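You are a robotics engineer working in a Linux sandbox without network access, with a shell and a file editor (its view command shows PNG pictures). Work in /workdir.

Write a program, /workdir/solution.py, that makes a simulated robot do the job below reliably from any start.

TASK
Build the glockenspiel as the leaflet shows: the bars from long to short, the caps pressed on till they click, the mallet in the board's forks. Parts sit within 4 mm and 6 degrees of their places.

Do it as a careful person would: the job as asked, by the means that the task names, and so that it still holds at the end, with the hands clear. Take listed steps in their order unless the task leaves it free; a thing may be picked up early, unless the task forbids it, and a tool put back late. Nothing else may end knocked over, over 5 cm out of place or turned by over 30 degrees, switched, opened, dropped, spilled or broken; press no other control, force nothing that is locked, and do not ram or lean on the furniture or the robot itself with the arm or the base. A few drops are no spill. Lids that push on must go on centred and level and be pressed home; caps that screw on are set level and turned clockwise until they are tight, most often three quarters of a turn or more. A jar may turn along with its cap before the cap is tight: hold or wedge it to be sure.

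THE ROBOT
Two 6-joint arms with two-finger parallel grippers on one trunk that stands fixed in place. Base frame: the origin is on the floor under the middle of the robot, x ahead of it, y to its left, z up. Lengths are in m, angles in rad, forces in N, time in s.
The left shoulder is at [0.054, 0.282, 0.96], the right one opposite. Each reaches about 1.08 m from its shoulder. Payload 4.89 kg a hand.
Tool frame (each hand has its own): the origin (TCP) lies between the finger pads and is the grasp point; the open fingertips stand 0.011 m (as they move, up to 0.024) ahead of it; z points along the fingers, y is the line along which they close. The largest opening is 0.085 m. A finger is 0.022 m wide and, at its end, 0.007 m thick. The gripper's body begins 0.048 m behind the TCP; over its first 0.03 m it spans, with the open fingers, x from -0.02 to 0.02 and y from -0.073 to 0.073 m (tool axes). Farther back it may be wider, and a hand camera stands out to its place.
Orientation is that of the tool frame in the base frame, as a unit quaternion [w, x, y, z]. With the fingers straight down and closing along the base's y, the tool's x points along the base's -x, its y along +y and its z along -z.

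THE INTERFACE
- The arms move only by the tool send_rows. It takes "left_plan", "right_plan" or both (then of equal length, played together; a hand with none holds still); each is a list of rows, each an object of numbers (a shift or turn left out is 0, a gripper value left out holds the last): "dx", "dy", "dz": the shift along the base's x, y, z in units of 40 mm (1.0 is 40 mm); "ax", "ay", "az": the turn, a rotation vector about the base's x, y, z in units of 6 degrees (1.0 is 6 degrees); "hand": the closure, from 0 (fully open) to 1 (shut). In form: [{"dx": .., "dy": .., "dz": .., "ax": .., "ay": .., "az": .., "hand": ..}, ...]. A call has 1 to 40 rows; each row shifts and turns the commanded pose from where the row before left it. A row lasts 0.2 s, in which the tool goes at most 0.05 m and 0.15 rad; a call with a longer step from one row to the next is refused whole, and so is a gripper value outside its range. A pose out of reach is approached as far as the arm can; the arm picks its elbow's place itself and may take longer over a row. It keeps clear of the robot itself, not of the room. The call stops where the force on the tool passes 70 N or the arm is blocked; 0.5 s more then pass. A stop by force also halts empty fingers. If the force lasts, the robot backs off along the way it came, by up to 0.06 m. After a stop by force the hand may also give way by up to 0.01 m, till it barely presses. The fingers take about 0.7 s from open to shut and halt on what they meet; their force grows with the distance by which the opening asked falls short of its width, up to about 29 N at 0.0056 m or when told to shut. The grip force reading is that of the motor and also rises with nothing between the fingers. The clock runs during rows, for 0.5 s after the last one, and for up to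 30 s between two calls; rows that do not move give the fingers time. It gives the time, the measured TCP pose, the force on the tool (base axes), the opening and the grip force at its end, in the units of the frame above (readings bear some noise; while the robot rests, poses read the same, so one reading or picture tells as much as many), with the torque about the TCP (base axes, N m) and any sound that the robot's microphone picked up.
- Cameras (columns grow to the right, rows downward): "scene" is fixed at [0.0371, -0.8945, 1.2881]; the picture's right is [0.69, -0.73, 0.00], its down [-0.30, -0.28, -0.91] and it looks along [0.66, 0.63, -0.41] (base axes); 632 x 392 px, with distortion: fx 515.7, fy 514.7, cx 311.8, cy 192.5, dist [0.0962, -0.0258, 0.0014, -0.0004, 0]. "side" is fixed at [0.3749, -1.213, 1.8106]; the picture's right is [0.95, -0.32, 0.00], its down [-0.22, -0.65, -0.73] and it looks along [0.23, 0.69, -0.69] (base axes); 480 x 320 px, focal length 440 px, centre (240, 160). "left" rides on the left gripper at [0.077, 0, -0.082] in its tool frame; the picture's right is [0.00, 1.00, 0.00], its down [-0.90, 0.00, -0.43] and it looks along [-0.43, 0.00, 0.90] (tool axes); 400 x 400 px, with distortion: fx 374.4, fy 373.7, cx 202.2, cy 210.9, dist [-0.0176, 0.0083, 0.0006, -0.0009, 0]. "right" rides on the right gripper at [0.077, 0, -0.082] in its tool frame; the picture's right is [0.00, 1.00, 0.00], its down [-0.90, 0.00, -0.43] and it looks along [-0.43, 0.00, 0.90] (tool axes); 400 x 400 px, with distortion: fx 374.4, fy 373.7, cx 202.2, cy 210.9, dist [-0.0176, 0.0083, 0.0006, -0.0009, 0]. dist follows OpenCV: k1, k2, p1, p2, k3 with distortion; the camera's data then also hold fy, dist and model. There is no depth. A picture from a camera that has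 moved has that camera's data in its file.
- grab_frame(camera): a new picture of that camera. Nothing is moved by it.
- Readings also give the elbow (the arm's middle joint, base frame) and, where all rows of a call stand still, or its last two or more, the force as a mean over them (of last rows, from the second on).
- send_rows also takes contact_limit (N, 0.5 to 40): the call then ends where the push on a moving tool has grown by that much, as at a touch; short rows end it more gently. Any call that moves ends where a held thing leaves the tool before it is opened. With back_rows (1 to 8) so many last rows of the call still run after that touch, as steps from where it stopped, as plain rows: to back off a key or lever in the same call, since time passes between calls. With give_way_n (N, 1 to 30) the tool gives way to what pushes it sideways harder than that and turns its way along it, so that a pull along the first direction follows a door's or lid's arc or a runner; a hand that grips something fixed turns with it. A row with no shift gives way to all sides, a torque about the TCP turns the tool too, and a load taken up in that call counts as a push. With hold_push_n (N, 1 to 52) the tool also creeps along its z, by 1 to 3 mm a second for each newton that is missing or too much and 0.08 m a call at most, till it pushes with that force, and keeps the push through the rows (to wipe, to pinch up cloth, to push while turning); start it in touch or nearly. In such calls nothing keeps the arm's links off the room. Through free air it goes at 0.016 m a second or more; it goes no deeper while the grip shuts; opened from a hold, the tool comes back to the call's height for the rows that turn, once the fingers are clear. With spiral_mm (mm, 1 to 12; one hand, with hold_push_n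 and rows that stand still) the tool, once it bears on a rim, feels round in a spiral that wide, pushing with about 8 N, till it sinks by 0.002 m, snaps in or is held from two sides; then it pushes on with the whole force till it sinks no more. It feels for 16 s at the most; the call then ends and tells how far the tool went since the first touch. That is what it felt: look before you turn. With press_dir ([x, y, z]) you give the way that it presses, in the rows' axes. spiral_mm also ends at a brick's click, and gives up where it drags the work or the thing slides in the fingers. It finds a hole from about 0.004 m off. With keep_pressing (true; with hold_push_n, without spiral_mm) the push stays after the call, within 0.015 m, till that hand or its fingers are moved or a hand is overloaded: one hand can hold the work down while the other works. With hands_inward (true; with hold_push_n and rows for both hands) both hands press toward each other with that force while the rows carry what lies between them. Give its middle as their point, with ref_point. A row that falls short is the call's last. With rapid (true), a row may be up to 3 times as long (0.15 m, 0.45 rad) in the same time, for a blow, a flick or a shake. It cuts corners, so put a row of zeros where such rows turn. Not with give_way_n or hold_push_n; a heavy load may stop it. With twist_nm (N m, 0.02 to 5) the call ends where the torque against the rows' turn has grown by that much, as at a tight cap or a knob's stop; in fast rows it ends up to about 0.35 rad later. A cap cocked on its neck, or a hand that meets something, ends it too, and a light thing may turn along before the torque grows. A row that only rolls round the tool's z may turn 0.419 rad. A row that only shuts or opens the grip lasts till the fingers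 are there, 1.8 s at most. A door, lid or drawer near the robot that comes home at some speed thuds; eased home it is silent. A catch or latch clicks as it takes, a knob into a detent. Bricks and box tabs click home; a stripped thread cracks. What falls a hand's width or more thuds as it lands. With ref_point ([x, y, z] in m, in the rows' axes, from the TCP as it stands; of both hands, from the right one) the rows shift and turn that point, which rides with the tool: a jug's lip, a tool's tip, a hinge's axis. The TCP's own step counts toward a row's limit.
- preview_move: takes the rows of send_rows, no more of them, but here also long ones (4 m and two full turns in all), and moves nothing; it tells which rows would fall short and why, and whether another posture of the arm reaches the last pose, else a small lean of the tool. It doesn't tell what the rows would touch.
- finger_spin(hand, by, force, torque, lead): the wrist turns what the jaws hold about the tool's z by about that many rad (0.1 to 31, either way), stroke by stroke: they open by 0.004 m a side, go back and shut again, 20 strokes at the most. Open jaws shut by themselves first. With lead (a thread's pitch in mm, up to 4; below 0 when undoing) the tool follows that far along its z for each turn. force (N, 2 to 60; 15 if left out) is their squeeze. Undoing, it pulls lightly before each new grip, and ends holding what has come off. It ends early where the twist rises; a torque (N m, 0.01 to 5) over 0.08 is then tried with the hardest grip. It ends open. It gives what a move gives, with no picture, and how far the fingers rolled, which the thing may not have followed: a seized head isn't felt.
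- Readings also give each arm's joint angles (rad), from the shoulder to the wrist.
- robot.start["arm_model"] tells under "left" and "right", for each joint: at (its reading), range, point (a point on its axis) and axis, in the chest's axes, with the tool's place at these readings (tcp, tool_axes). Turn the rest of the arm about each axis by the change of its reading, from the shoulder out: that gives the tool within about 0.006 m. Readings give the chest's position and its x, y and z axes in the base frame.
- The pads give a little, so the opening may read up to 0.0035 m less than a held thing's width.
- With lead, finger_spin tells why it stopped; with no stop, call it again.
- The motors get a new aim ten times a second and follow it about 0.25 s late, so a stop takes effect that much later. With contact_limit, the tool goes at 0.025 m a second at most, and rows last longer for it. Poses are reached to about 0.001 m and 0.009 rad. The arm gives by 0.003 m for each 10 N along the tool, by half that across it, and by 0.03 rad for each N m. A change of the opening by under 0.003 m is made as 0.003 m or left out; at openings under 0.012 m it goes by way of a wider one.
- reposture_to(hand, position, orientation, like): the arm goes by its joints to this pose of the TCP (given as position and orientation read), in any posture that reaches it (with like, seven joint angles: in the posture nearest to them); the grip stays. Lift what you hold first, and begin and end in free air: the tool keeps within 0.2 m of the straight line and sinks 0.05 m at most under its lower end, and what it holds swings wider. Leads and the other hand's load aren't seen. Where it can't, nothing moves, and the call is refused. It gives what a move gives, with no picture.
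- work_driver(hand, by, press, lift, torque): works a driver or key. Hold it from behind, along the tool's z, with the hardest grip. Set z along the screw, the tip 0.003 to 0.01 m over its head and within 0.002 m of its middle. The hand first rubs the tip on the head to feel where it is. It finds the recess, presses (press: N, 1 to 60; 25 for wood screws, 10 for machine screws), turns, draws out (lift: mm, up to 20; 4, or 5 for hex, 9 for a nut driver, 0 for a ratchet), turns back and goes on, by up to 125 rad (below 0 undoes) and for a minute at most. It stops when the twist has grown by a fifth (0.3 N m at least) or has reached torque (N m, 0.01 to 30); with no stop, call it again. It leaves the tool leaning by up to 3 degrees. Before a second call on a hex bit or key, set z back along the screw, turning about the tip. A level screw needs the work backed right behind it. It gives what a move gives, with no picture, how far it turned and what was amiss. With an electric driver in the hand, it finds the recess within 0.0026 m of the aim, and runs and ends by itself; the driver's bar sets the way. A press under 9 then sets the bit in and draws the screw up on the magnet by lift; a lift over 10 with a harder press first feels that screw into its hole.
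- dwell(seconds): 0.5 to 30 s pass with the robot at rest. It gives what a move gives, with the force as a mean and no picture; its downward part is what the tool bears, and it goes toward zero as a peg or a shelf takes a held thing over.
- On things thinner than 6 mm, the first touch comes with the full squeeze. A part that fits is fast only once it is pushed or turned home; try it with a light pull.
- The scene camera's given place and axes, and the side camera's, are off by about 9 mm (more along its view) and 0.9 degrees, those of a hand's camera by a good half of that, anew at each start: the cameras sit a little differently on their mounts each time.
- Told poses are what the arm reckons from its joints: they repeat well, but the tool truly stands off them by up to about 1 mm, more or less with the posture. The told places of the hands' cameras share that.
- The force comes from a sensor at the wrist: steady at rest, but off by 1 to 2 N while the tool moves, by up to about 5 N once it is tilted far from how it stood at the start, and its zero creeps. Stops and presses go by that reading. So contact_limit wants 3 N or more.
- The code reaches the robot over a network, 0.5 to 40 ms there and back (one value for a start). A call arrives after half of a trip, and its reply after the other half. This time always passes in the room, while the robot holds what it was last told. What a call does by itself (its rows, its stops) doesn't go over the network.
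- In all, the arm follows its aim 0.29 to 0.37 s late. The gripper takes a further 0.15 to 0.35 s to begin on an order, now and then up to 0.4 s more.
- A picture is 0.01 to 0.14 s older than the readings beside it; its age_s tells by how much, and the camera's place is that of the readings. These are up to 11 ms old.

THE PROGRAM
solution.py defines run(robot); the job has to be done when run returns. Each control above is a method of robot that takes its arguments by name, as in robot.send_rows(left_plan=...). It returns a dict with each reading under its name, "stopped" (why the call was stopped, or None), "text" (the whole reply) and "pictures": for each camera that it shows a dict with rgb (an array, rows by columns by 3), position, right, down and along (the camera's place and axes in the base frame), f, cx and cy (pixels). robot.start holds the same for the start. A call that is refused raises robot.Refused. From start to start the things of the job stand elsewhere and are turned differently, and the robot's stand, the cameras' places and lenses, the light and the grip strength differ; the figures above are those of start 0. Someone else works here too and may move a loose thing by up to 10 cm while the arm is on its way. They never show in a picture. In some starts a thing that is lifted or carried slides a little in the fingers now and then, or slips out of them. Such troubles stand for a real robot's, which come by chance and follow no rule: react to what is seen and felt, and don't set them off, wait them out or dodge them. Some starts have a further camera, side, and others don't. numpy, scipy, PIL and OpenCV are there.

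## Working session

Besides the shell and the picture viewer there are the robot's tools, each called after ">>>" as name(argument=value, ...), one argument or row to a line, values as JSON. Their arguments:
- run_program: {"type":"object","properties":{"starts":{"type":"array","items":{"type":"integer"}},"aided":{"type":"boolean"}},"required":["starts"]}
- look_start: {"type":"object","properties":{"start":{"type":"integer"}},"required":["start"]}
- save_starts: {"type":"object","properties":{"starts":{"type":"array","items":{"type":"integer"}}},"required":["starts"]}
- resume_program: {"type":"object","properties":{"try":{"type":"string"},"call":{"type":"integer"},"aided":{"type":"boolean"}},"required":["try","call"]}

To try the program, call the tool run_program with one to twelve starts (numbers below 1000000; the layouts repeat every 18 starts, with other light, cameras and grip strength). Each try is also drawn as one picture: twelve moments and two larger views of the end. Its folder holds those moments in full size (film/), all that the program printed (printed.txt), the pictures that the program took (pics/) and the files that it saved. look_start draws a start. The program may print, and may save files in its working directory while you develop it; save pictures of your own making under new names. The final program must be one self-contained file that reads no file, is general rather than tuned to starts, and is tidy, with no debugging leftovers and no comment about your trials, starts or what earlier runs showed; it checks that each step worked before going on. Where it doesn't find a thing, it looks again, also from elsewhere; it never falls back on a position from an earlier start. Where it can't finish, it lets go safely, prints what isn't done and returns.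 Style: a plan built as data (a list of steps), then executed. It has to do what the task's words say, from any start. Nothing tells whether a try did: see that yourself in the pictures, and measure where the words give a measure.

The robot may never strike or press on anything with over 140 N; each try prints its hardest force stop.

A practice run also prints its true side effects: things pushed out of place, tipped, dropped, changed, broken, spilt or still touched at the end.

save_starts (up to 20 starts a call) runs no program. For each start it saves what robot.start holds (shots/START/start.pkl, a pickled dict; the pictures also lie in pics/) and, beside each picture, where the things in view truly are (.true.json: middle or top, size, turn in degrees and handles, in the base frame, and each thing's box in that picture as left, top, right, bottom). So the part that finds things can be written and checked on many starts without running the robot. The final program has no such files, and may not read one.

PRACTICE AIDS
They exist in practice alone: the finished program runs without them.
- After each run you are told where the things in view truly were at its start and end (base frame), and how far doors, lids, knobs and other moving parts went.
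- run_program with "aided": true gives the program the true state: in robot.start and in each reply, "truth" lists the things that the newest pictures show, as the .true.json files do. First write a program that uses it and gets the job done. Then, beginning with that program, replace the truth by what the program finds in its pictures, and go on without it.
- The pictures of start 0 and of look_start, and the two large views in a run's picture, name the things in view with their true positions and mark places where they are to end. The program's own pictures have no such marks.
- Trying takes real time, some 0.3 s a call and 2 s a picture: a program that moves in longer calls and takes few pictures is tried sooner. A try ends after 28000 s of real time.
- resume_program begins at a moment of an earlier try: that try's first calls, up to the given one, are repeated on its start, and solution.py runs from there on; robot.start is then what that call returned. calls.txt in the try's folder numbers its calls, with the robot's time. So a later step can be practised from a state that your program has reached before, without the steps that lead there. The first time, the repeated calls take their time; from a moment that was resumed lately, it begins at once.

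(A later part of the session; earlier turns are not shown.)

View /workdir/v/sc0.png

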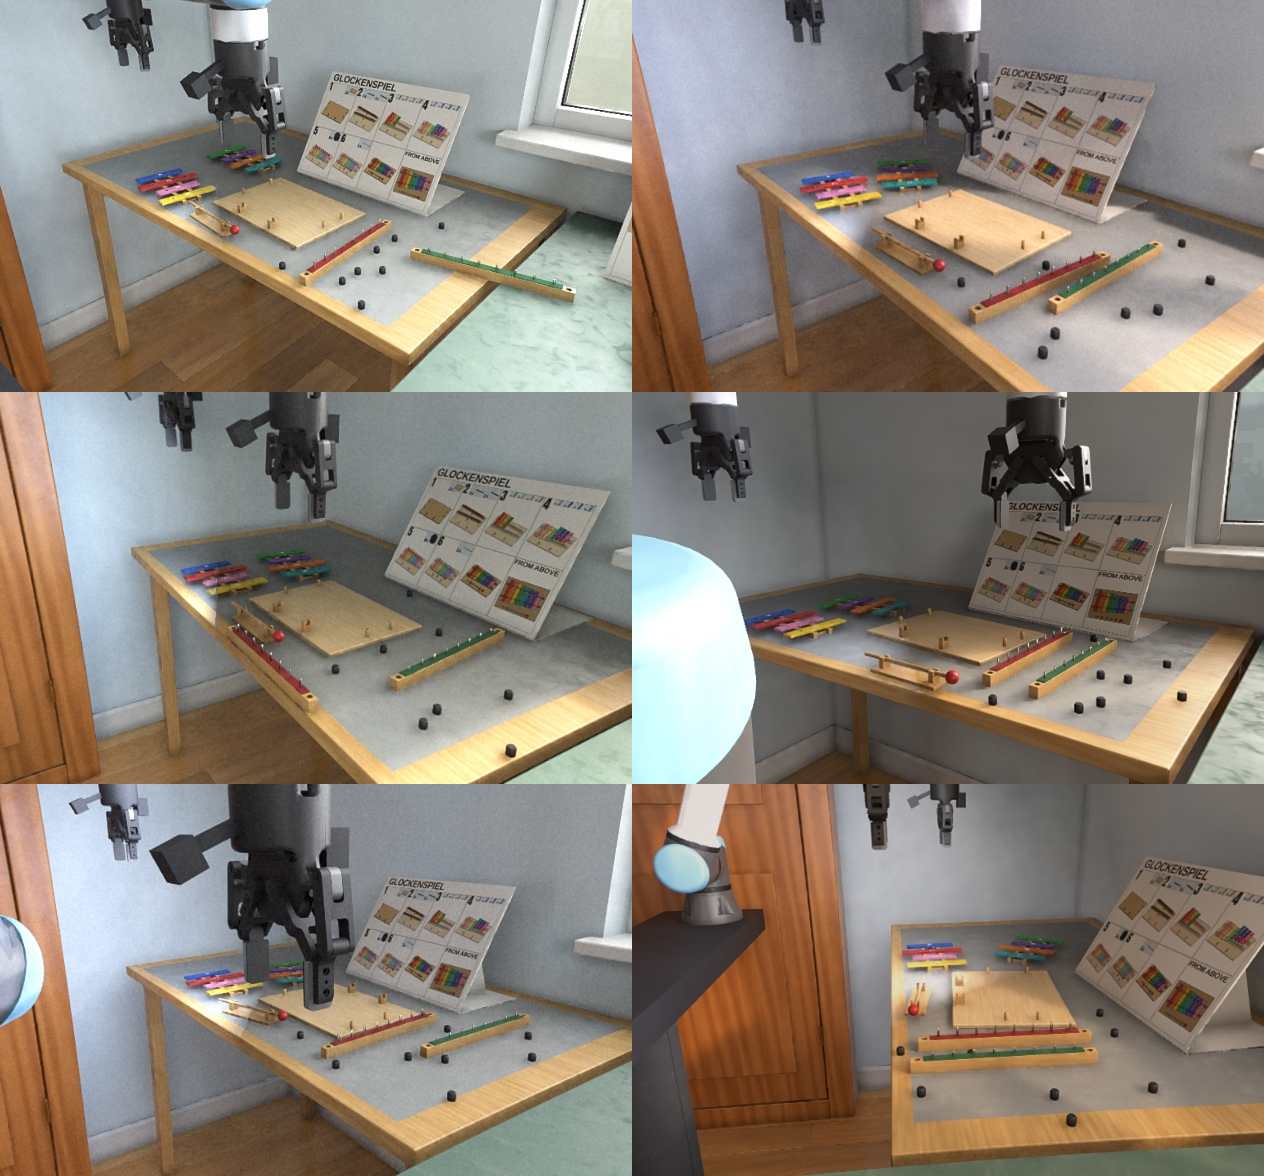

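View /workdir/v/sc1.png

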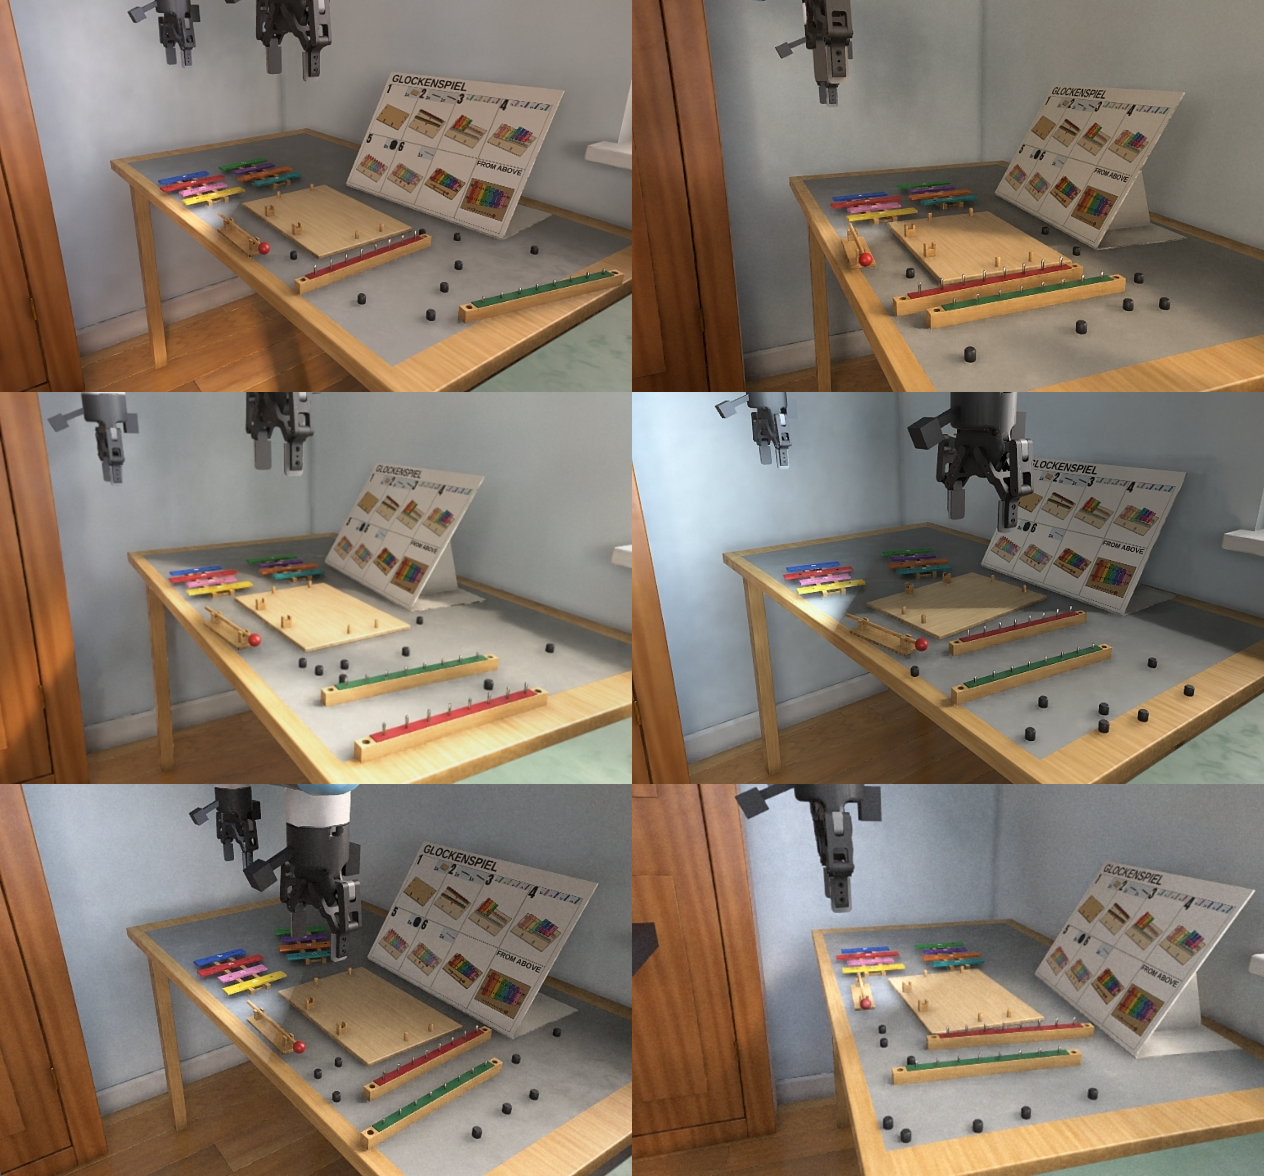

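View /workdir/v/sc2.png

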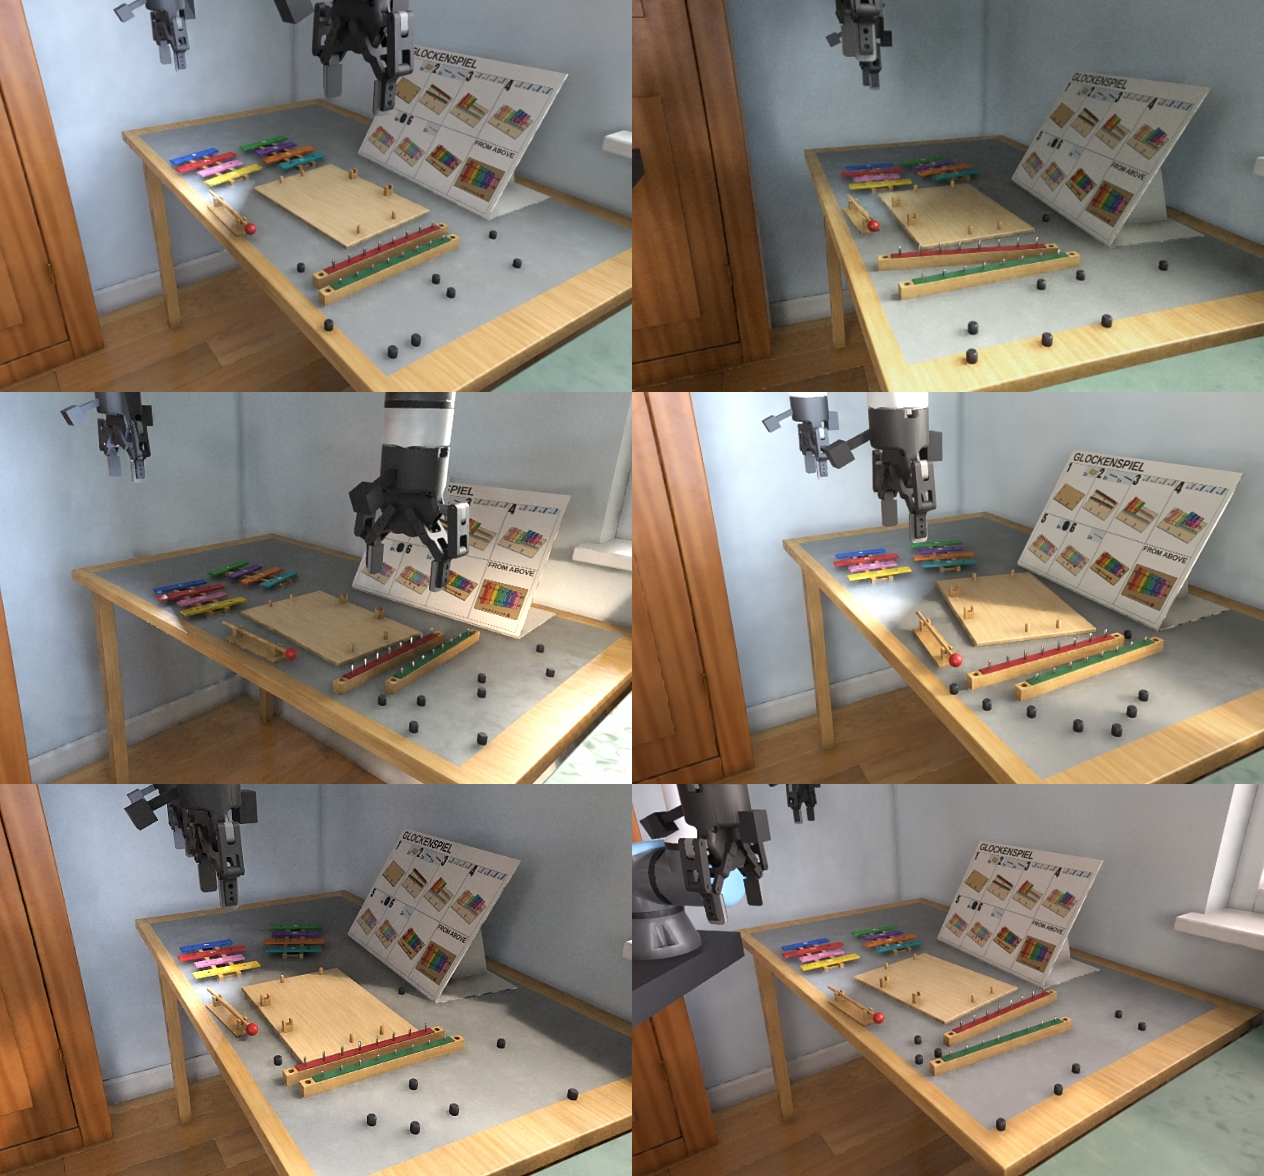

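```bash
cd /workdir; cat > lib0.py <<'E'
import numpy as np, pickle
from scipy.spatial.transform import Rotation as Rot
def q2R(q): return Rot.from_quat([q[1],q[2],q[3],q[0]]).as_matrix()
DOWN=np.diag([-1.,1,-1])
def Rz(a): return Rot.from_euler('z',a,degrees=True).as_matrix()
def Ry(a): return Rot.from_euler('y',a,degrees=True).as_matrix()
class Bot:
    def __init__(s,robot):
        s.r=robot; s.last=robot.start; s.n=0; s.shots=[]
    def pose(s,h): return np.array(s.last[h+'_position']),q2R(s.last[h+'_orientation'])
    def rows(s,h,p,R,grip=None,step=0.04,n=None):
        p0,R0=s.pose(h); d=np.array(p)-p0; rv=Rot.from_matrix(R@R0.T).as_rotvec()
        n=n or int(max(1,np.ceil(np.linalg.norm(d)/step),np.ceil(np.linalg.norm(rv)/0.13)))
        row=dict(zip(['dx','dy','dz','ax','ay','az'],map(float,np.r_[d/n/0.04,np.degrees(rv)/n/6])))
        if grip is not None: row['hand']=grip
        return [dict(row) for _ in range(n)]
    def send(s,h,rows,**k):
        s.last=s.r.send_rows(**{h+'_plan':rows},**k); return s.last
    def go(s,h,p,R,grip=None,step=0.04,**k):
        r=s.send(h,s.rows(h,p,R,grip,step),**k)
        p1,R1=s.pose(h)
        print('go',h,np.round(p,4),'err',np.round((p1-p)*1000,1),np.round(np.degrees(Rot.from_matrix(R1@R.T).as_rotvec()),2),r['stopped'],'F',r[h+'_contact_force'],'w',r[h+'_width'],'t',r['time_s'],list(r['pictures']) if r.get('pictures') else None)
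        return r
    def pic(s,c):
        r=s.r.grab_frame(camera=c)
        d=dict(r['pictures'][c]); d['reading']={k:v for k,v in r.items() if k not in('pictures',)}
        d['cam']=c
        s.shots.append(d); return d
    def save(s): pickle.dump(s.shots,open('shots.pkl','wb'))
E
cat lib0.py > solution.py; cat >> solution.py <<'E'
def run(robot):
    b=Bot(robot)
    print(robot.start.get('truth'))
    h='right'
    r=b.go(h,[0.75,-0.2,1.0],Ry(-35)@DOWN); print(r['text'])
    d=b.pic(h); print(d['reading']['text'])
    for y,z,x in [(-0.05,0.97,0.92),(-0.17,0.97,0.92),(-0.29,0.97,0.92),(-0.29,0.88,0.88),(-0.17,0.88,0.88),(-0.05,0.88,0.88)]:
        b.go(h,[x,y,z],Ry(-35)@DOWN); b.pic(h)
    b.go(h,[0.85,-0.09,0.98],Ry(20)@DOWN); b.pic(h)
    b.go(h,[0.85,-0.2,0.85],DOWN); b.pic(h)
    b.go(h,[0.75,-0.1,0.85],DOWN); b.pic(h)
    b.go(h,[0.66,-0.05,0.85],DOWN); b.pic(h)
    b.go(h,[0.70,-0.36,0.82],DOWN); b.pic(h)
    b.go(h,[0.77,-0.33,0.82],Rz(90)@DOWN); b.pic(h)
    b.go('left',[0.717,0.245,0.82],DOWN); b.pic('left')
    b.save()
E
```

```text
(no output)
```

>>> run_program(
  starts=[0],
  aided=true,
)

```text
start 0: the program ran to its end; ended at 25 s after 28 calls; force stops 0; side effects: none; picture: runs/003_start0/film.png
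truly, at the start (base frame, m): glockenspiel board middle [0.827, -0.09, 0.735], turned -93.0 degrees; red felted rail middle [0.769, -0.329, 0.739], turned -178.0 degrees; green felted rail middle [0.881, -0.572, 0.736], turned -76.0 degrees; red bar middle [0.717, 0.245, 0.734], turned -98.0 degrees; orange bar middle [0.97, 0.206, 0.734], turned -90.0 degrees; yellow bar middle [0.701, 0.136, 0.734], turned -98.0 degrees; green bar middle [0.97, 0.316, 0.734], turned -90.0 degrees; teal bar middle [0.97, 0.151, 0.734], turned -90.0 degrees; blue bar middle [0.725, 0.299, 0.734], turned -98.0 degrees; purple bar middle [0.97, 0.261, 0.734], turned -90.0 degrees; pink bar middle [0.709, 0.19, 0.734], turned -98.0 degrees; mallet middle [0.662, -0.013, 0.741], turned -96.0 degrees; pin cap middle [0.677, -0.386, 0.726], turned -179.0 degrees; pin cap middle [0.758, -0.42, 0.726], turned -43.0 degrees; pin cap middle [0.813, -0.366, 0.726], turned -170.0 degrees; pin cap middle [0.723, -0.387, 0.726], turned 35.0 degrees
truly, at the end (base frame, m): glockenspiel board middle [0.827, -0.09, 0.735], turned -93.0 degrees; red felted rail middle [0.769, -0.329, 0.739], turned -178.0 degrees; green felted rail middle [0.881, -0.572, 0.736], turned -76.0 degrees; red bar middle [0.717, 0.245, 0.734], turned -98.0 degrees; orange bar middle [0.97, 0.206, 0.734], turned -90.0 degrees; yellow bar middle [0.701, 0.136, 0.734], turned -98.0 degrees; green bar middle [0.97, 0.316, 0.734], turned -90.0 degrees; teal bar middle [0.97, 0.151, 0.734], turned -90.0 degrees; blue bar middle [0.725, 0.299, 0.734], turned -98.0 degrees; purple bar middle [0.97, 0.261, 0.734], turned -90.0 degrees; pink bar middle [0.709, 0.19, 0.734], turned -98.0 degrees; mallet middle [0.662, -0.013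, 0.741], turned -96.0 degrees; pin cap middle [0.677, -0.386, 0.726], turned -179.0 degrees; pin cap middle [0.758, -0.42, 0.726], turned -43.0 degrees; pin cap middle [0.813, -0.366, 0.726], turned -170.0 degrees; pin cap middle [0.723, -0.387, 0.726], turned 35.0 degrees
13, 0.013, 0.013], 'yaw': 35.0, 'tilt': 0, 'foot_top_z': [0.72, 0.733]}]
go right [ 0.75 -0.2   1.  ] err [-0.7  0.2 -0.4] [-0.01 -0.02 -0.36] None F [-0.9, -0.8, 0.6] w 0.0851 t 2.1 None
time_s: 2.1
left_position: [0.6771, 0.2607, 1.0461]
left_orientation: [0.0, -0.001, 1.0, 0.0]
left_contact_force: [0.1, 0.2, 0.1]
left_ft_torque: [-0.02, 0.0, -0.01]
left_width: 0.0851
left_gripper_force: 0.0
left_joint angles: [0.04, 0.332, 0.0, 1.429, 1.761, 1.571, 0.042]
left_elbow: [0.198, 0.407, 1.3619]
right_position: [0.7493, -0.1998, 0.9996]
right_orientation: [0.301, 0.003, 0.954, -0.001]
right_contact_force: [-0.9, -0.8, 0.6]
right_ft_torque: [0.11, -0.1, 0.07]
right_width: 0.0851
right_gripper_force: 0.1
right_joint angles: [0.154, 0.398, 0.0, 1.74, 2.742, 1.66, 0.129]
right_elbow: [0.222, -0.388, 1.352]
right joints allow a turn about the tool's z of: [2.793, -3.142]
chest position: [0.0001, 0.0001, 0.96]
chest axes: [[1.0, 0.0001, 0.0], [-0.0001, 1.0, -0.0001], [0.0, 0.0001, 1.0]]
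taken
go right [ 0.92 -0.05  0.97] err [0.  0.2 0.7] [0.01 0.09 0.36] None F [-1.1, -0.9, -0.1] w 0.0851 t 4.0 None
go right [ 0.92 -0.17  0.97] err [ 0.6 -0.8 -0.3] [ 0.15 -0.17  0.29] None F [-1.1, -0.8, 0.0] w 0.0851 t 5.5 None
go right [ 0.92 -0.29  0.97] err [-0.3  0.1 -0.4] [-0.18  0.09 -0.18] None F [-0.9, -0.3, -0.1] w 0.0851 t 6.9 None
go right [ 0.88 -0.29  0.88] err [0.6 0.7 0.2] [-0.18 -0.02 -0.18] None F [-0.6, -1.0, 0.3] w 0.0851 t 8.1 None
go right [ 0.88 -0.17  0.88] err [-0.1 -0.1 -0.5] [ 0.14 -0.17 -0.07] None F [-1.3, -1.2, 0.1] w 0.0851 t 9.4 None
go right [ 0.88 -0.05  0.88] err [-0.1  0.1  0. ] [-0.18  0.34 -0.18] None F [-1.2, -1.2, 0.0] w 0.0851 t 10.9 None
go right [ 0.85 -0.09  0.98] err [  6.8   9.6 -25.1] [ 5.900e-01 -1.415e+01  1.000e-02] None F [-0.6, 0.1, 0.2] w 0.0851 t 13.0 None
go right [ 0.85 -0.2   0.85] err [-0.2 -0.3  0.5] [-0.23  0.11  0.11] None F [-0.2, 0.2, 0.3] w 0.0851 t 14.6 None
go right [ 0.75 -0.1   0.85] err [-0.3  0.9 -0.3] [ 0.    0.11 -0.23] None F [-0.1, 0.0, 0.4] w 0.0851 t 16.1 None
go right [ 0.66 -0.05  0.85] err [ 0.3 -0.7  0. ] [ 0.   -0.11  0.  ] None F [0.2, -0.1, -0.1] w 0.0851 t 17.4 None
go right [ 0.7  -0.36  0.82] err [ 0.4 -0.3 -0.6] [0.11 0.   0.11] None F [-0.2, 0.5, -0.2] w 0.0851 t 19.8 None
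go right [ 0.77 -0.33  0.82] err [ 0.6 -0.1 -0.1] [ 0.32 -0.16 -0.16] None F [-0.3, 0.2, 0.0] w 0.0851 t 23.1 None
go left [0.717 0.245 0.82 ] err [ 0.3 -0.9  0.2] [0.   0.   0.11] None F [0.0, 0.4, 0.1] w 0.0851 t 24.9 None
```

```bash
cd /workdir; ls -R runs/003_start0 | head -80; cat runs/003_start0/calls.txt | head -8; cat > mont.py <<'E'
import sys
from PIL import Image
def mont(files,out,cols=3,scale=1.0,rot=0):
    ims=[Image.open(f).convert('RGB').rotate(rot) for f in files]
    ims=[i.resize((int(i.width*scale),int(i.height*scale)),Image.LANCZOS) for i in ims]
    w=max(i.width for i in ims);h=max(i.height for i in ims)
    W=Image.new('RGB',(w*cols,h*((len(ims)+cols-1)//cols)))
    for k,i in enumerate(ims): W.paste(i,((k%cols)*w,(k//cols)*h))
    W.save(out)
if __name__=='__main__':
    mont(sys.argv[5:],sys.argv[1],int(sys.argv[2]),float(sys.argv[3]),int(sys.argv[4]))
E
F=($(ls runs/003_start0/pics/*.png | grep -v 000_)); python3 mont.py v/a.png 3 1.4 180 ${F[@]:1:6}; python3 mont.py v/b.png 2 1.6 0 ${F[@]:8:6}
```

```text
runs/003_start0:
calls.txt
film
film.png
pics
printed.txt
shots.pkl
solution.py

runs/003_start0/film:
00_0s.png
01_0s.png
02_5s.png
03_5s.png
04_11s.png
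05_11s.png
06_16s.png
07_16s.png
08_23s.png
09_23s.png
10_25s.png
11_25s.png

runs/003_start0/pics:
000_left.json
000_left.png
000_right.json
000_right.png
000_scene.json
000_scene.png
000_side.json
000_side.png
002_right.json
002_right.png
004_right.json
004_right.png
007_right.json
007_right.png
009_right.json
009_right.png
011_right.json
011_right.png
013_right.json
013_right.png
016_right.json
016_right.png
018_right.json
018_right.png
020_right.json
020_right.png
023_right.json
023_right.png
025_right.json
025_right.png
027_right.json
027_right.png
030_right.json
030_right.png
032_left.json
032_left.png
1 2.1 s send_rows
2 2.1 s grab_frame
3 4.0 s send_rows
4 4.0 s grab_frame
5 5.5 s send_rows
6 5.5 s grab_frame
7 6.9 s send_rows
8 6.9 s grab_frame
```

View /workdir/v/a.png

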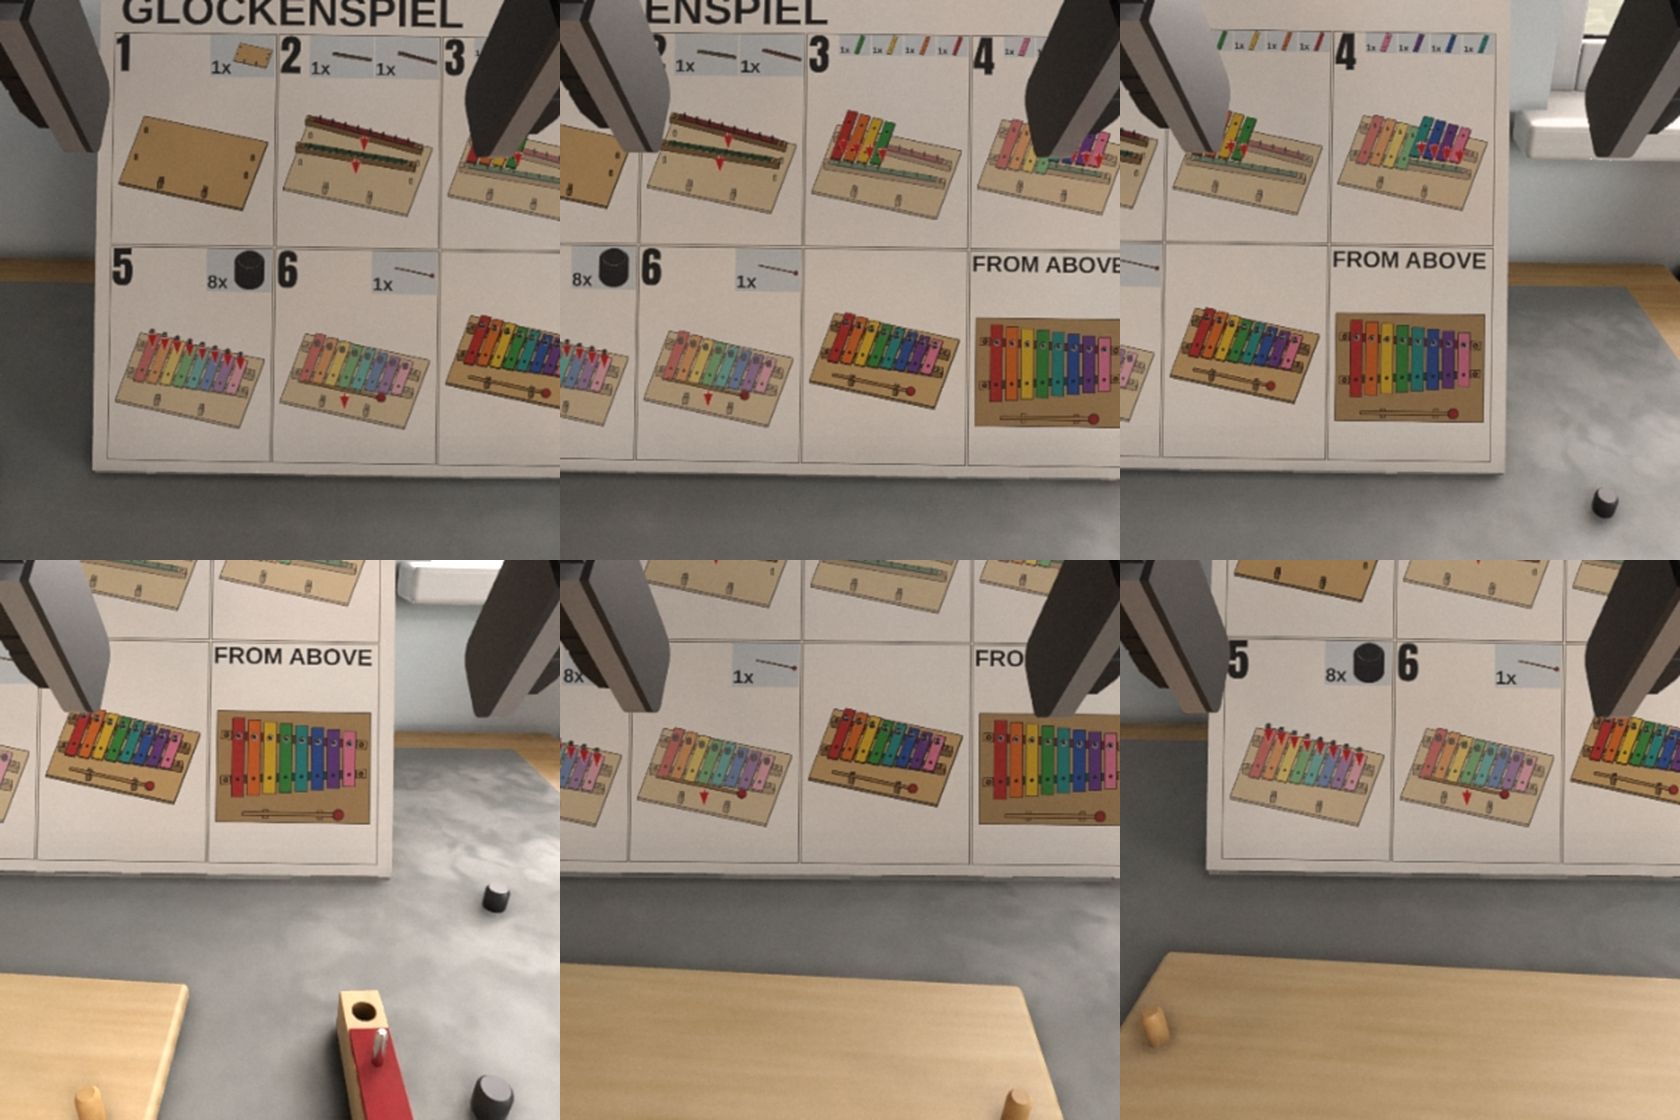

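View /workdir/v/b.png

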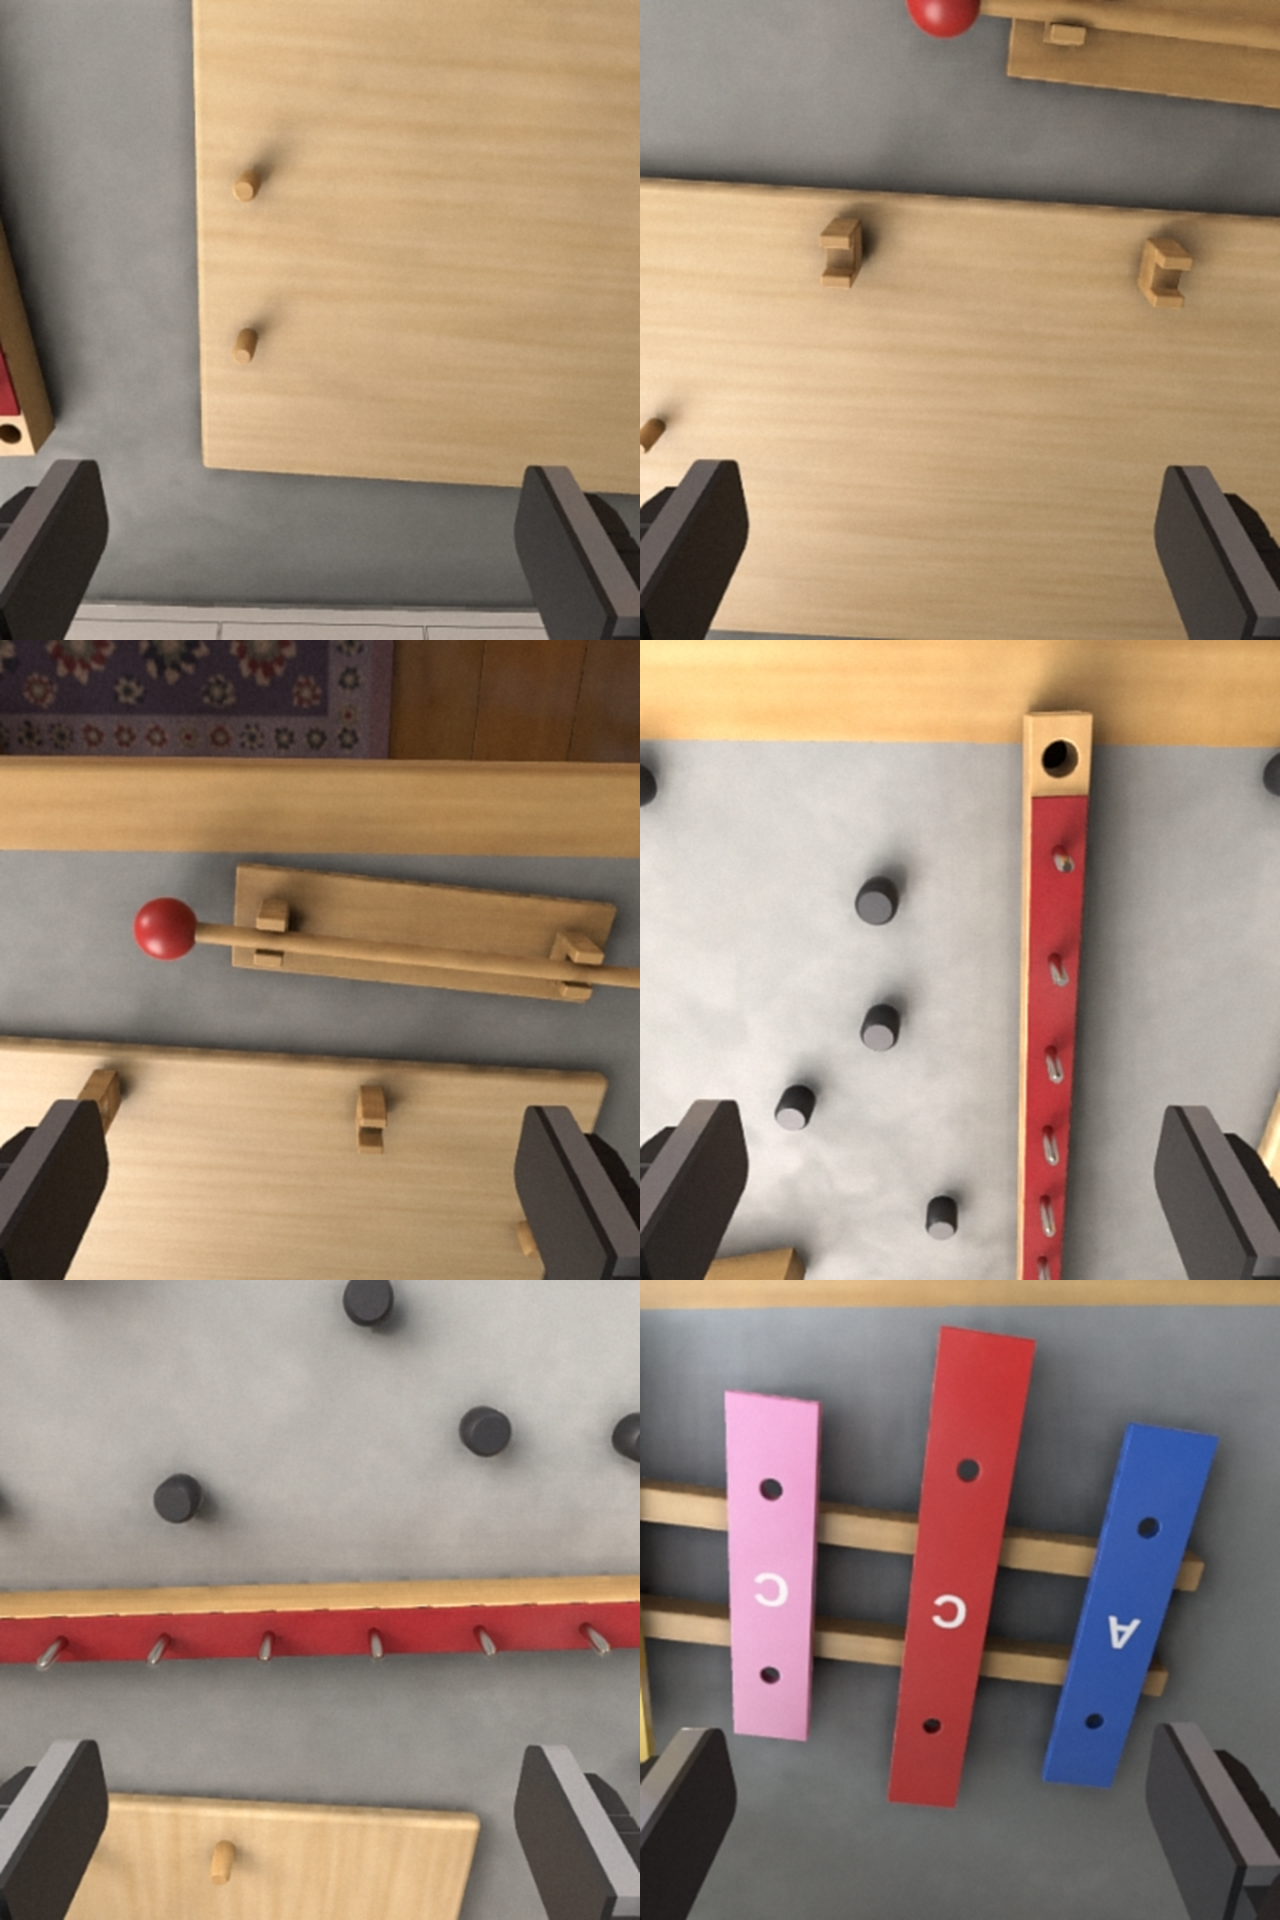

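View /workdir/runs/003_start0/film.png

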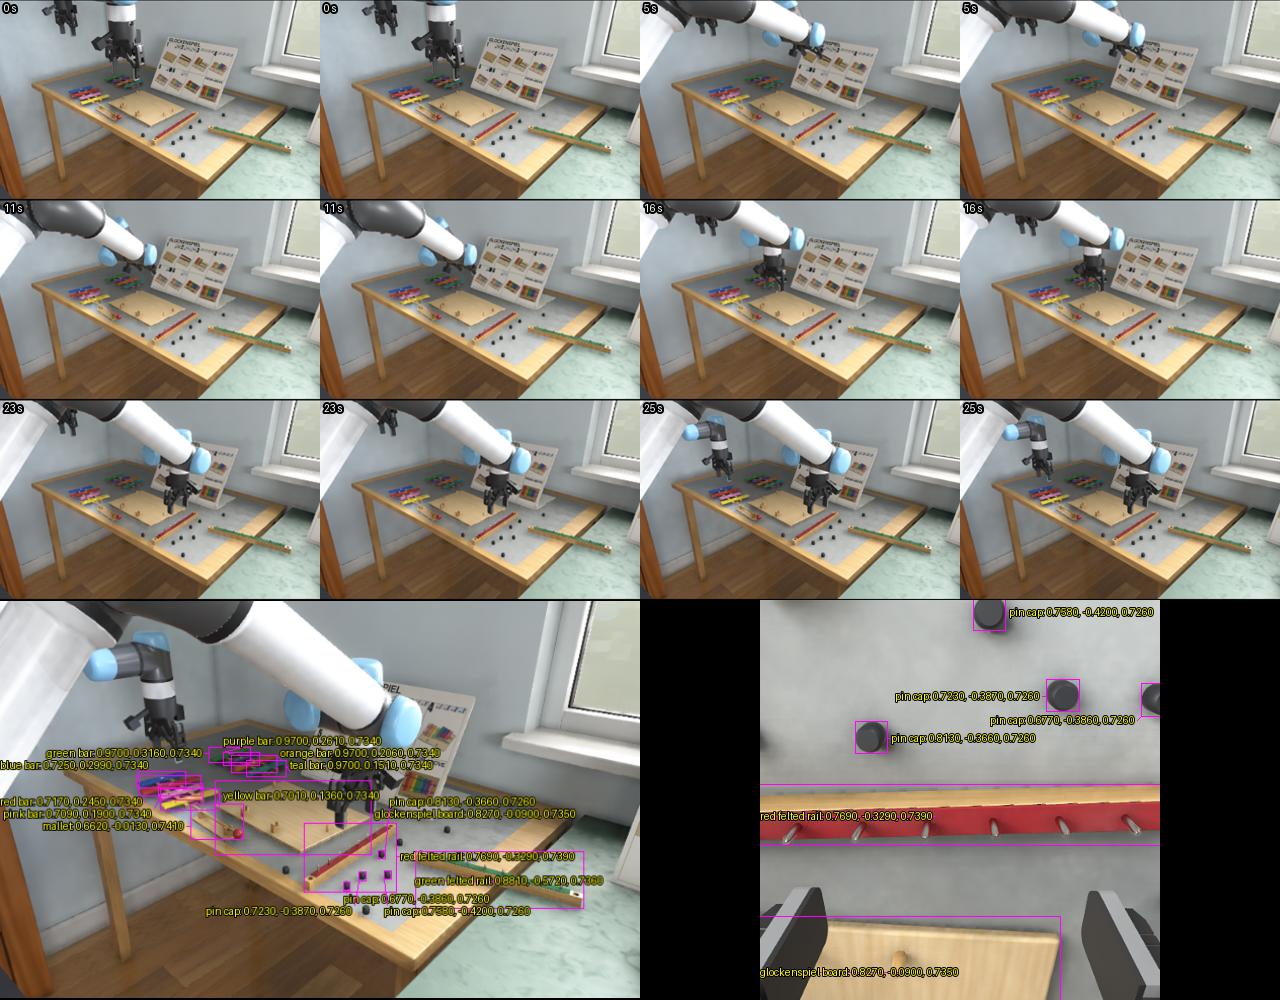

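```bash
cd /workdir; head -c 3000 runs/003_start0/printed.txt; echo; cat lib0.py > solution.py; cat >> solution.py <<'E'
def run(robot):
    b=Bot(robot)
    h='right'
    r=b.go(h,[0.75,-0.2,1.0],Ry(-35)@DOWN)
    for y,z,x in [(-0.29,0.89,0.97),(-0.28,0.86,1.0),(-0.19,0.86,1.0),(-0.10,0.86,1.0),(-0.01,0.86,1.0),(-0.1,0.96,1.03),(-0.19,0.96,1.03)]:
        b.go(h,[x,y,z],Ry(-35)@DOWN,contact_limit=4); b.pic(h)
    b.save()
E
python3 - <<'E'
import pickle,numpy as np
S=pickle.load(open('/workdir/runs/003_start0/shots.pkl','rb'))
def ray(d,u,v):
    return np.array(d['position']), d['along']+d['right']*(u-d['cx'])/d['f']+d['down']*(v-d['cy'])/d['fy']
# bottom right corner of leaflet seen in pictures 3 and 4
def tri(rs):
    A=0;b=0
    for o,dd in rs:
        dd=dd/np.linalg.norm(dd);M=np.eye(3)-np.outer(dd,dd);A=A+M;b=b+M@o
    return np.linalg.solve(A,b)
f=lambda x,y:(399-x/1.4,399-y/1.4)
print(tri([ray(S[3],*f(1503-1120,472)),ray(S[4],*f(391,877-560))]))
print(tri([ray(S[3],*f(1484-1120,314)),ray(S[4],*f(371,713-560))]))
print(tri([ray(S[3],*f(1335-1120,314)),ray(S[4],*f(217,711-560))]))
print(tri([ray(S[1],*f(444,35)),ray(S[2],*f(805-560,35))]))
E
```

```text
[{'name': 'glockenspiel board', 'centre': [0.827, -0.09, 0.735], 'size': [0.31, 0.225, 0.031], 'yaw': -93.0, 'tilt': 0, 'foot_top_z': [0.72, 0.751]}, {'name': 'red felted rail', 'centre': [0.769, -0.329, 0.739], 'size': [0.294, 0.016, 0.038], 'yaw': -178.0, 'tilt': 0, 'foot_top_z': [0.72, 0.758]}, {'name': 'green felted rail', 'centre': [0.881, -0.572, 0.736], 'size': [0.294, 0.016, 0.032], 'yaw': -76.0, 'tilt': 0, 'foot_top_z': [0.72, 0.752]}, {'name': 'red bar', 'centre': [0.717, 0.245, 0.734], 'size': [0.025, 0.159, 0.005], 'yaw': -98.0, 'tilt': 0, 'foot_top_z': [0.732, 0.737]}, {'name': 'orange bar', 'centre':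 [0.97, 0.206, 0.734], 'size': [0.025, 0.153, 0.005], 'yaw': -90.0, 'tilt': 0, 'foot_top_z': [0.732, 0.737]}, {'name': 'yellow bar', 'centre': [0.701, 0.136, 0.734], 'size': [0.025, 0.146, 0.005], 'yaw': -98.0, 'tilt': 0, 'foot_top_z': [0.732, 0.737]}, {'name': 'green bar', 'centre': [0.97, 0.316, 0.734], 'size': [0.025, 0.139, 0.005], 'yaw': -90.0, 'tilt': 0, 'foot_top_z': [0.732, 0.737]}, {'name': 'teal bar', 'centre': [0.97, 0.151, 0.734], 'size': [0.025, 0.133, 0.005], 'yaw': -90.0, 'tilt': 0, 'foot_top_z': [0.732, 0.737]}, {'name': 'blue bar', 'centre': [0.725, 0.299, 0.734], 'size': [0.025, 0.126, 0.005], 'yaw': -98.0, 'tilt': 0, 'foot_top_z': [0.732, 0.737]}, {'name': 'purple bar', 'centre': [0.97, 0.261, 0.734], 'size': [0.025, 0.119, 0.005], 'yaw': -90.0, 'tilt': 0, 'foot_top_z': [0.732, 0.737]}, {'name': 'pink bar', 'centre': [0.709, 0.19, 0.734], 'size': [0.025, 0.112, 0.005], 'yaw': -98.0, 'tilt': 0, 'foot_top_z': [0.732, 0.737]}, {'name': 'mallet', 'centre': [0.662, -0.013, 0.741], 'size': [0.204, 0.022, 0.022], 'yaw': -96.0, 'tilt': 9, 'foot_top_z': [0.729, 0.754]}, {'name': 'pin cap', 'centre': [0.677, -0.386, 0.726], 'size': [0.013, 0.013, 0.013], 'yaw': -179.0, 'tilt': 0, 'foot_top_z': [0.72, 0.733]}, {'name': 'pin cap', 'centre': [0.758, -0.42, 0.726], 'size': [0.013, 0.013, 0.013], 'yaw': -43.0, 'tilt': 0, 'foot_top_z': [0.72, 0.733]}, {'name': 'pin cap', 'centre': [0.813, -0.366, 0.726], 'size': [0.013, 0.013, 0.013], 'yaw': -170.0, 'tilt': 0, 'foot_top_z': [0.72, 0.733]}, {'name': 'pin cap', 'centre': [0.723, -0.387, 0.726], 'size': [0.013, 0.013, 0.013], 'yaw': 35.0, 'tilt': 0, 'foot_top_z': [0.72, 0.733]}]
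go right [ 0.75 -0.2   1.  ] err [-0.7  0.2 -0.4] [-0.01 -0.02 -0.36] None F [-0.9, -0.8, 0.6] w 0.0851 t 2.1 None
time_s: 2.1
left_position: [0.6771, 0.2607, 1.0461]
left_orientation: [0.0, -0.001, 1.0, 0.0]
left_contact_force: [0.1, 0.2, 0.1]
left_ft_torque: [-0.02, 0.0, -0.01]
left_width: 0.0851
left_gripper_force: 0.0
left_joint angles: [0.04, 0.332, 0.0, 1.429, 1.761, 1.571, 0.042]
left_elbow: [0.198, 0.407, 1.3619]
right_position: [0.7493, -0.1998, 0.9996]
right_orientation: [0.301, 0.003, 0.954, -0.001]
right_contact_force: [-0.9, -0.8, 0.6]
right_ft_torque: [0.11, -0.1, 0.07]
right_width: 0.0851
right_gripper_force: 0.1
right_joint angles: [0.154, 0.398, 0.0, 1.74, 2.742, 1.66, 0.129]
right_elbow: [0.222,
[ 1.0273164  -0.35846327  0.72059557]
[ 1.07489522 -0.34651184  0.80623001]
[ 1.07234659 -0.25514607  0.80825033]
[ 1.15550709 -0.15130506  0.95705352]
```

```bash
cd /workdir; cat lib0.py > solution.py; cat >> solution.py <<'E'
def run(robot):
    b=Bot(robot)
    h='right'
    r=b.go(h,[0.75,-0.2,1.0],Ry(-35)@DOWN)
    for y,z,x in [(-0.30,0.86,0.98),(-0.30,0.83,1.035),(-0.20,0.83,1.035),(-0.10,0.83,1.035),(-0.0,0.83,1.035),(-0.1,0.94,1.085),(-0.19,0.94,1.085)]:
        b.go(h,[x,y,z],Ry(-35)@DOWN); b.pic(h)
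    b.save()
E
```

```text
(no output)
```

>>> run_program(
  starts=[0],
)

```text
start 0: the program ran to its end; ended at 12 s after 15 calls; force stops 0; side effects: none; picture: runs/004_start0/film.png
truly, at the start (base frame, m): glockenspiel board middle [0.827, -0.09, 0.735], turned -93.0 degrees; red felted rail middle [0.769, -0.329, 0.739], turned -178.0 degrees; green felted rail middle [0.881, -0.572, 0.736], turned -76.0 degrees; red bar middle [0.717, 0.245, 0.734], turned -98.0 degrees; orange bar middle [0.97, 0.206, 0.734], turned -90.0 degrees; yellow bar middle [0.701, 0.136, 0.734], turned -98.0 degrees; green bar middle [0.97, 0.316, 0.734], turned -90.0 degrees; teal bar middle [0.97, 0.151, 0.734], turned -90.0 degrees; blue bar middle [0.725, 0.299, 0.734], turned -98.0 degrees; purple bar middle [0.97, 0.261, 0.734], turned -90.0 degrees; pink bar middle [0.709, 0.19, 0.734], turned -98.0 degrees; mallet middle [0.662, -0.013, 0.741], turned -96.0 degrees; pin cap middle [0.677, -0.386, 0.726], turned -179.0 degrees; pin cap middle [0.758, -0.42, 0.726], turned -43.0 degrees; pin cap middle [0.813, -0.366, 0.726], turned -170.0 degrees; pin cap middle [0.723, -0.387, 0.726], turned 35.0 degrees
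truly, at the end (base frame, m): glockenspiel board middle [0.827, -0.09, 0.735], turned -93.0 degrees; red felted rail middle [0.769, -0.329, 0.739], turned -178.0 degrees; green felted rail middle [0.881, -0.572, 0.736], turned -76.0 degrees; red bar middle [0.717, 0.245, 0.734], turned -98.0 degrees; orange bar middle [0.97, 0.206, 0.734], turned -90.0 degrees; yellow bar middle [0.701, 0.136, 0.734], turned -98.0 degrees; green bar middle [0.97, 0.316, 0.734], turned -90.0 degrees; teal bar middle [0.97, 0.151, 0.734], turned -90.0 degrees; blue bar middle [0.725, 0.299, 0.734], turned -98.0 degrees; purple bar middle [0.97, 0.261, 0.734], turned -90.0 degrees; pink bar middle [0.709, 0.19, 0.734], turned -98.0 degrees; mallet middle [0.662, -0.013, 0.741], turned -96.0 degrees; pin cap middle [0.677, -0.386, 0.726], turned -179.0 degrees; pin cap middle [0.758, -0.42, 0.726], turned -43.0 degrees; pin cap middle [0.813, -0.366, 0.726], turned -170.0 degrees; pin cap middle [0.723, -0.387, 0.726], turned 35.0 degrees
go right [ 0.75 -0.2   1.  ] err [-0.1 -0.1 -0.7] [-0.03  0.34  0.11] None F [-0.8, -1.2, 0.3] w 0.0851 t 2.2 None
go right [ 0.98 -0.3   0.86] err [-0.3  0.1  0.3] [ 0.04 -0.17  0.25] None F [-1.4, -0.9, 0.1] w 0.0851 t 4.5 None
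go right [ 1.035 -0.3    0.83 ] err [0.1 0.3 0.8] [-0.12 -0.17 -0.4 ] None F [-1.1, -1.3, 0.1] w 0.0851 t 5.5 None
go right [ 1.035 -0.2    0.83 ] err [ 0.3  0.  -0.5] [-0.07 -0.02  0.22] None F [-1.0, -1.2, -0.4] w 0.0851 t 6.8 None
go right [ 1.035 -0.1    0.83 ] err [-0.4 -0.7 -0.7] [-0.04  0.09 -0.25] None F [-0.9, -1.4, 0.0] w 0.0851 t 8.1 None
go right [ 1.035 -0.     0.83 ] err [ -1.6 -56.4   0.1] [ 0.43 -0.17 -0.22] None F [-0.8, -1.5, 0.2] w 0.0851 t 9.4 None
go right [ 1.085 -0.1    0.94 ] err [ -49.5   38.9 -100.5] [ 0.51 -0.28 -0.08] None F [-0.9, -1.0, -0.1] w 0.0851 t 10.3 None
go right [ 1.085 -0.19   0.94 ] err [-28.8  68.1 -53.8] [ 0.48 -0.28  0.39] None F [-0.9, -0.5, 0.0] w 0.0851 t 11.6 None
```

```bash
cd /workdir; F=($(ls runs/004_start0/pics/*.png | grep -v 000_)); python3 mont.py v/a.png 2 2.2 180 ${F[@]:1:2} ${F[3]} ${F[6]}; python3 - <<'E'
import pickle
S=pickle.load(open('/workdir/runs/004_start0/shots.pkl','rb'))
for s in S: print(s['reading'].keys(), s['position'])
E
```

```text
dict_keys(['stopped', 'text', 'taken']) [ 0.87   -0.3011  0.8832]
dict_keys(['stopped', 'text', 'taken']) [ 0.9257 -0.2995  0.8533]
dict_keys(['stopped', 'text', 'taken']) [ 0.9257 -0.2009  0.8523]
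dict_keys(['stopped', 'text', 'taken']) [ 0.925  -0.1004  0.8526]
dict_keys(['stopped', 'text', 'taken']) [ 0.9235 -0.0566  0.8528]
dict_keys(['stopped', 'text', 'taken']) [ 0.9259 -0.0613  0.8617]
dict_keys(['stopped', 'text', 'taken']) [ 0.9465 -0.1232  0.9086]
```

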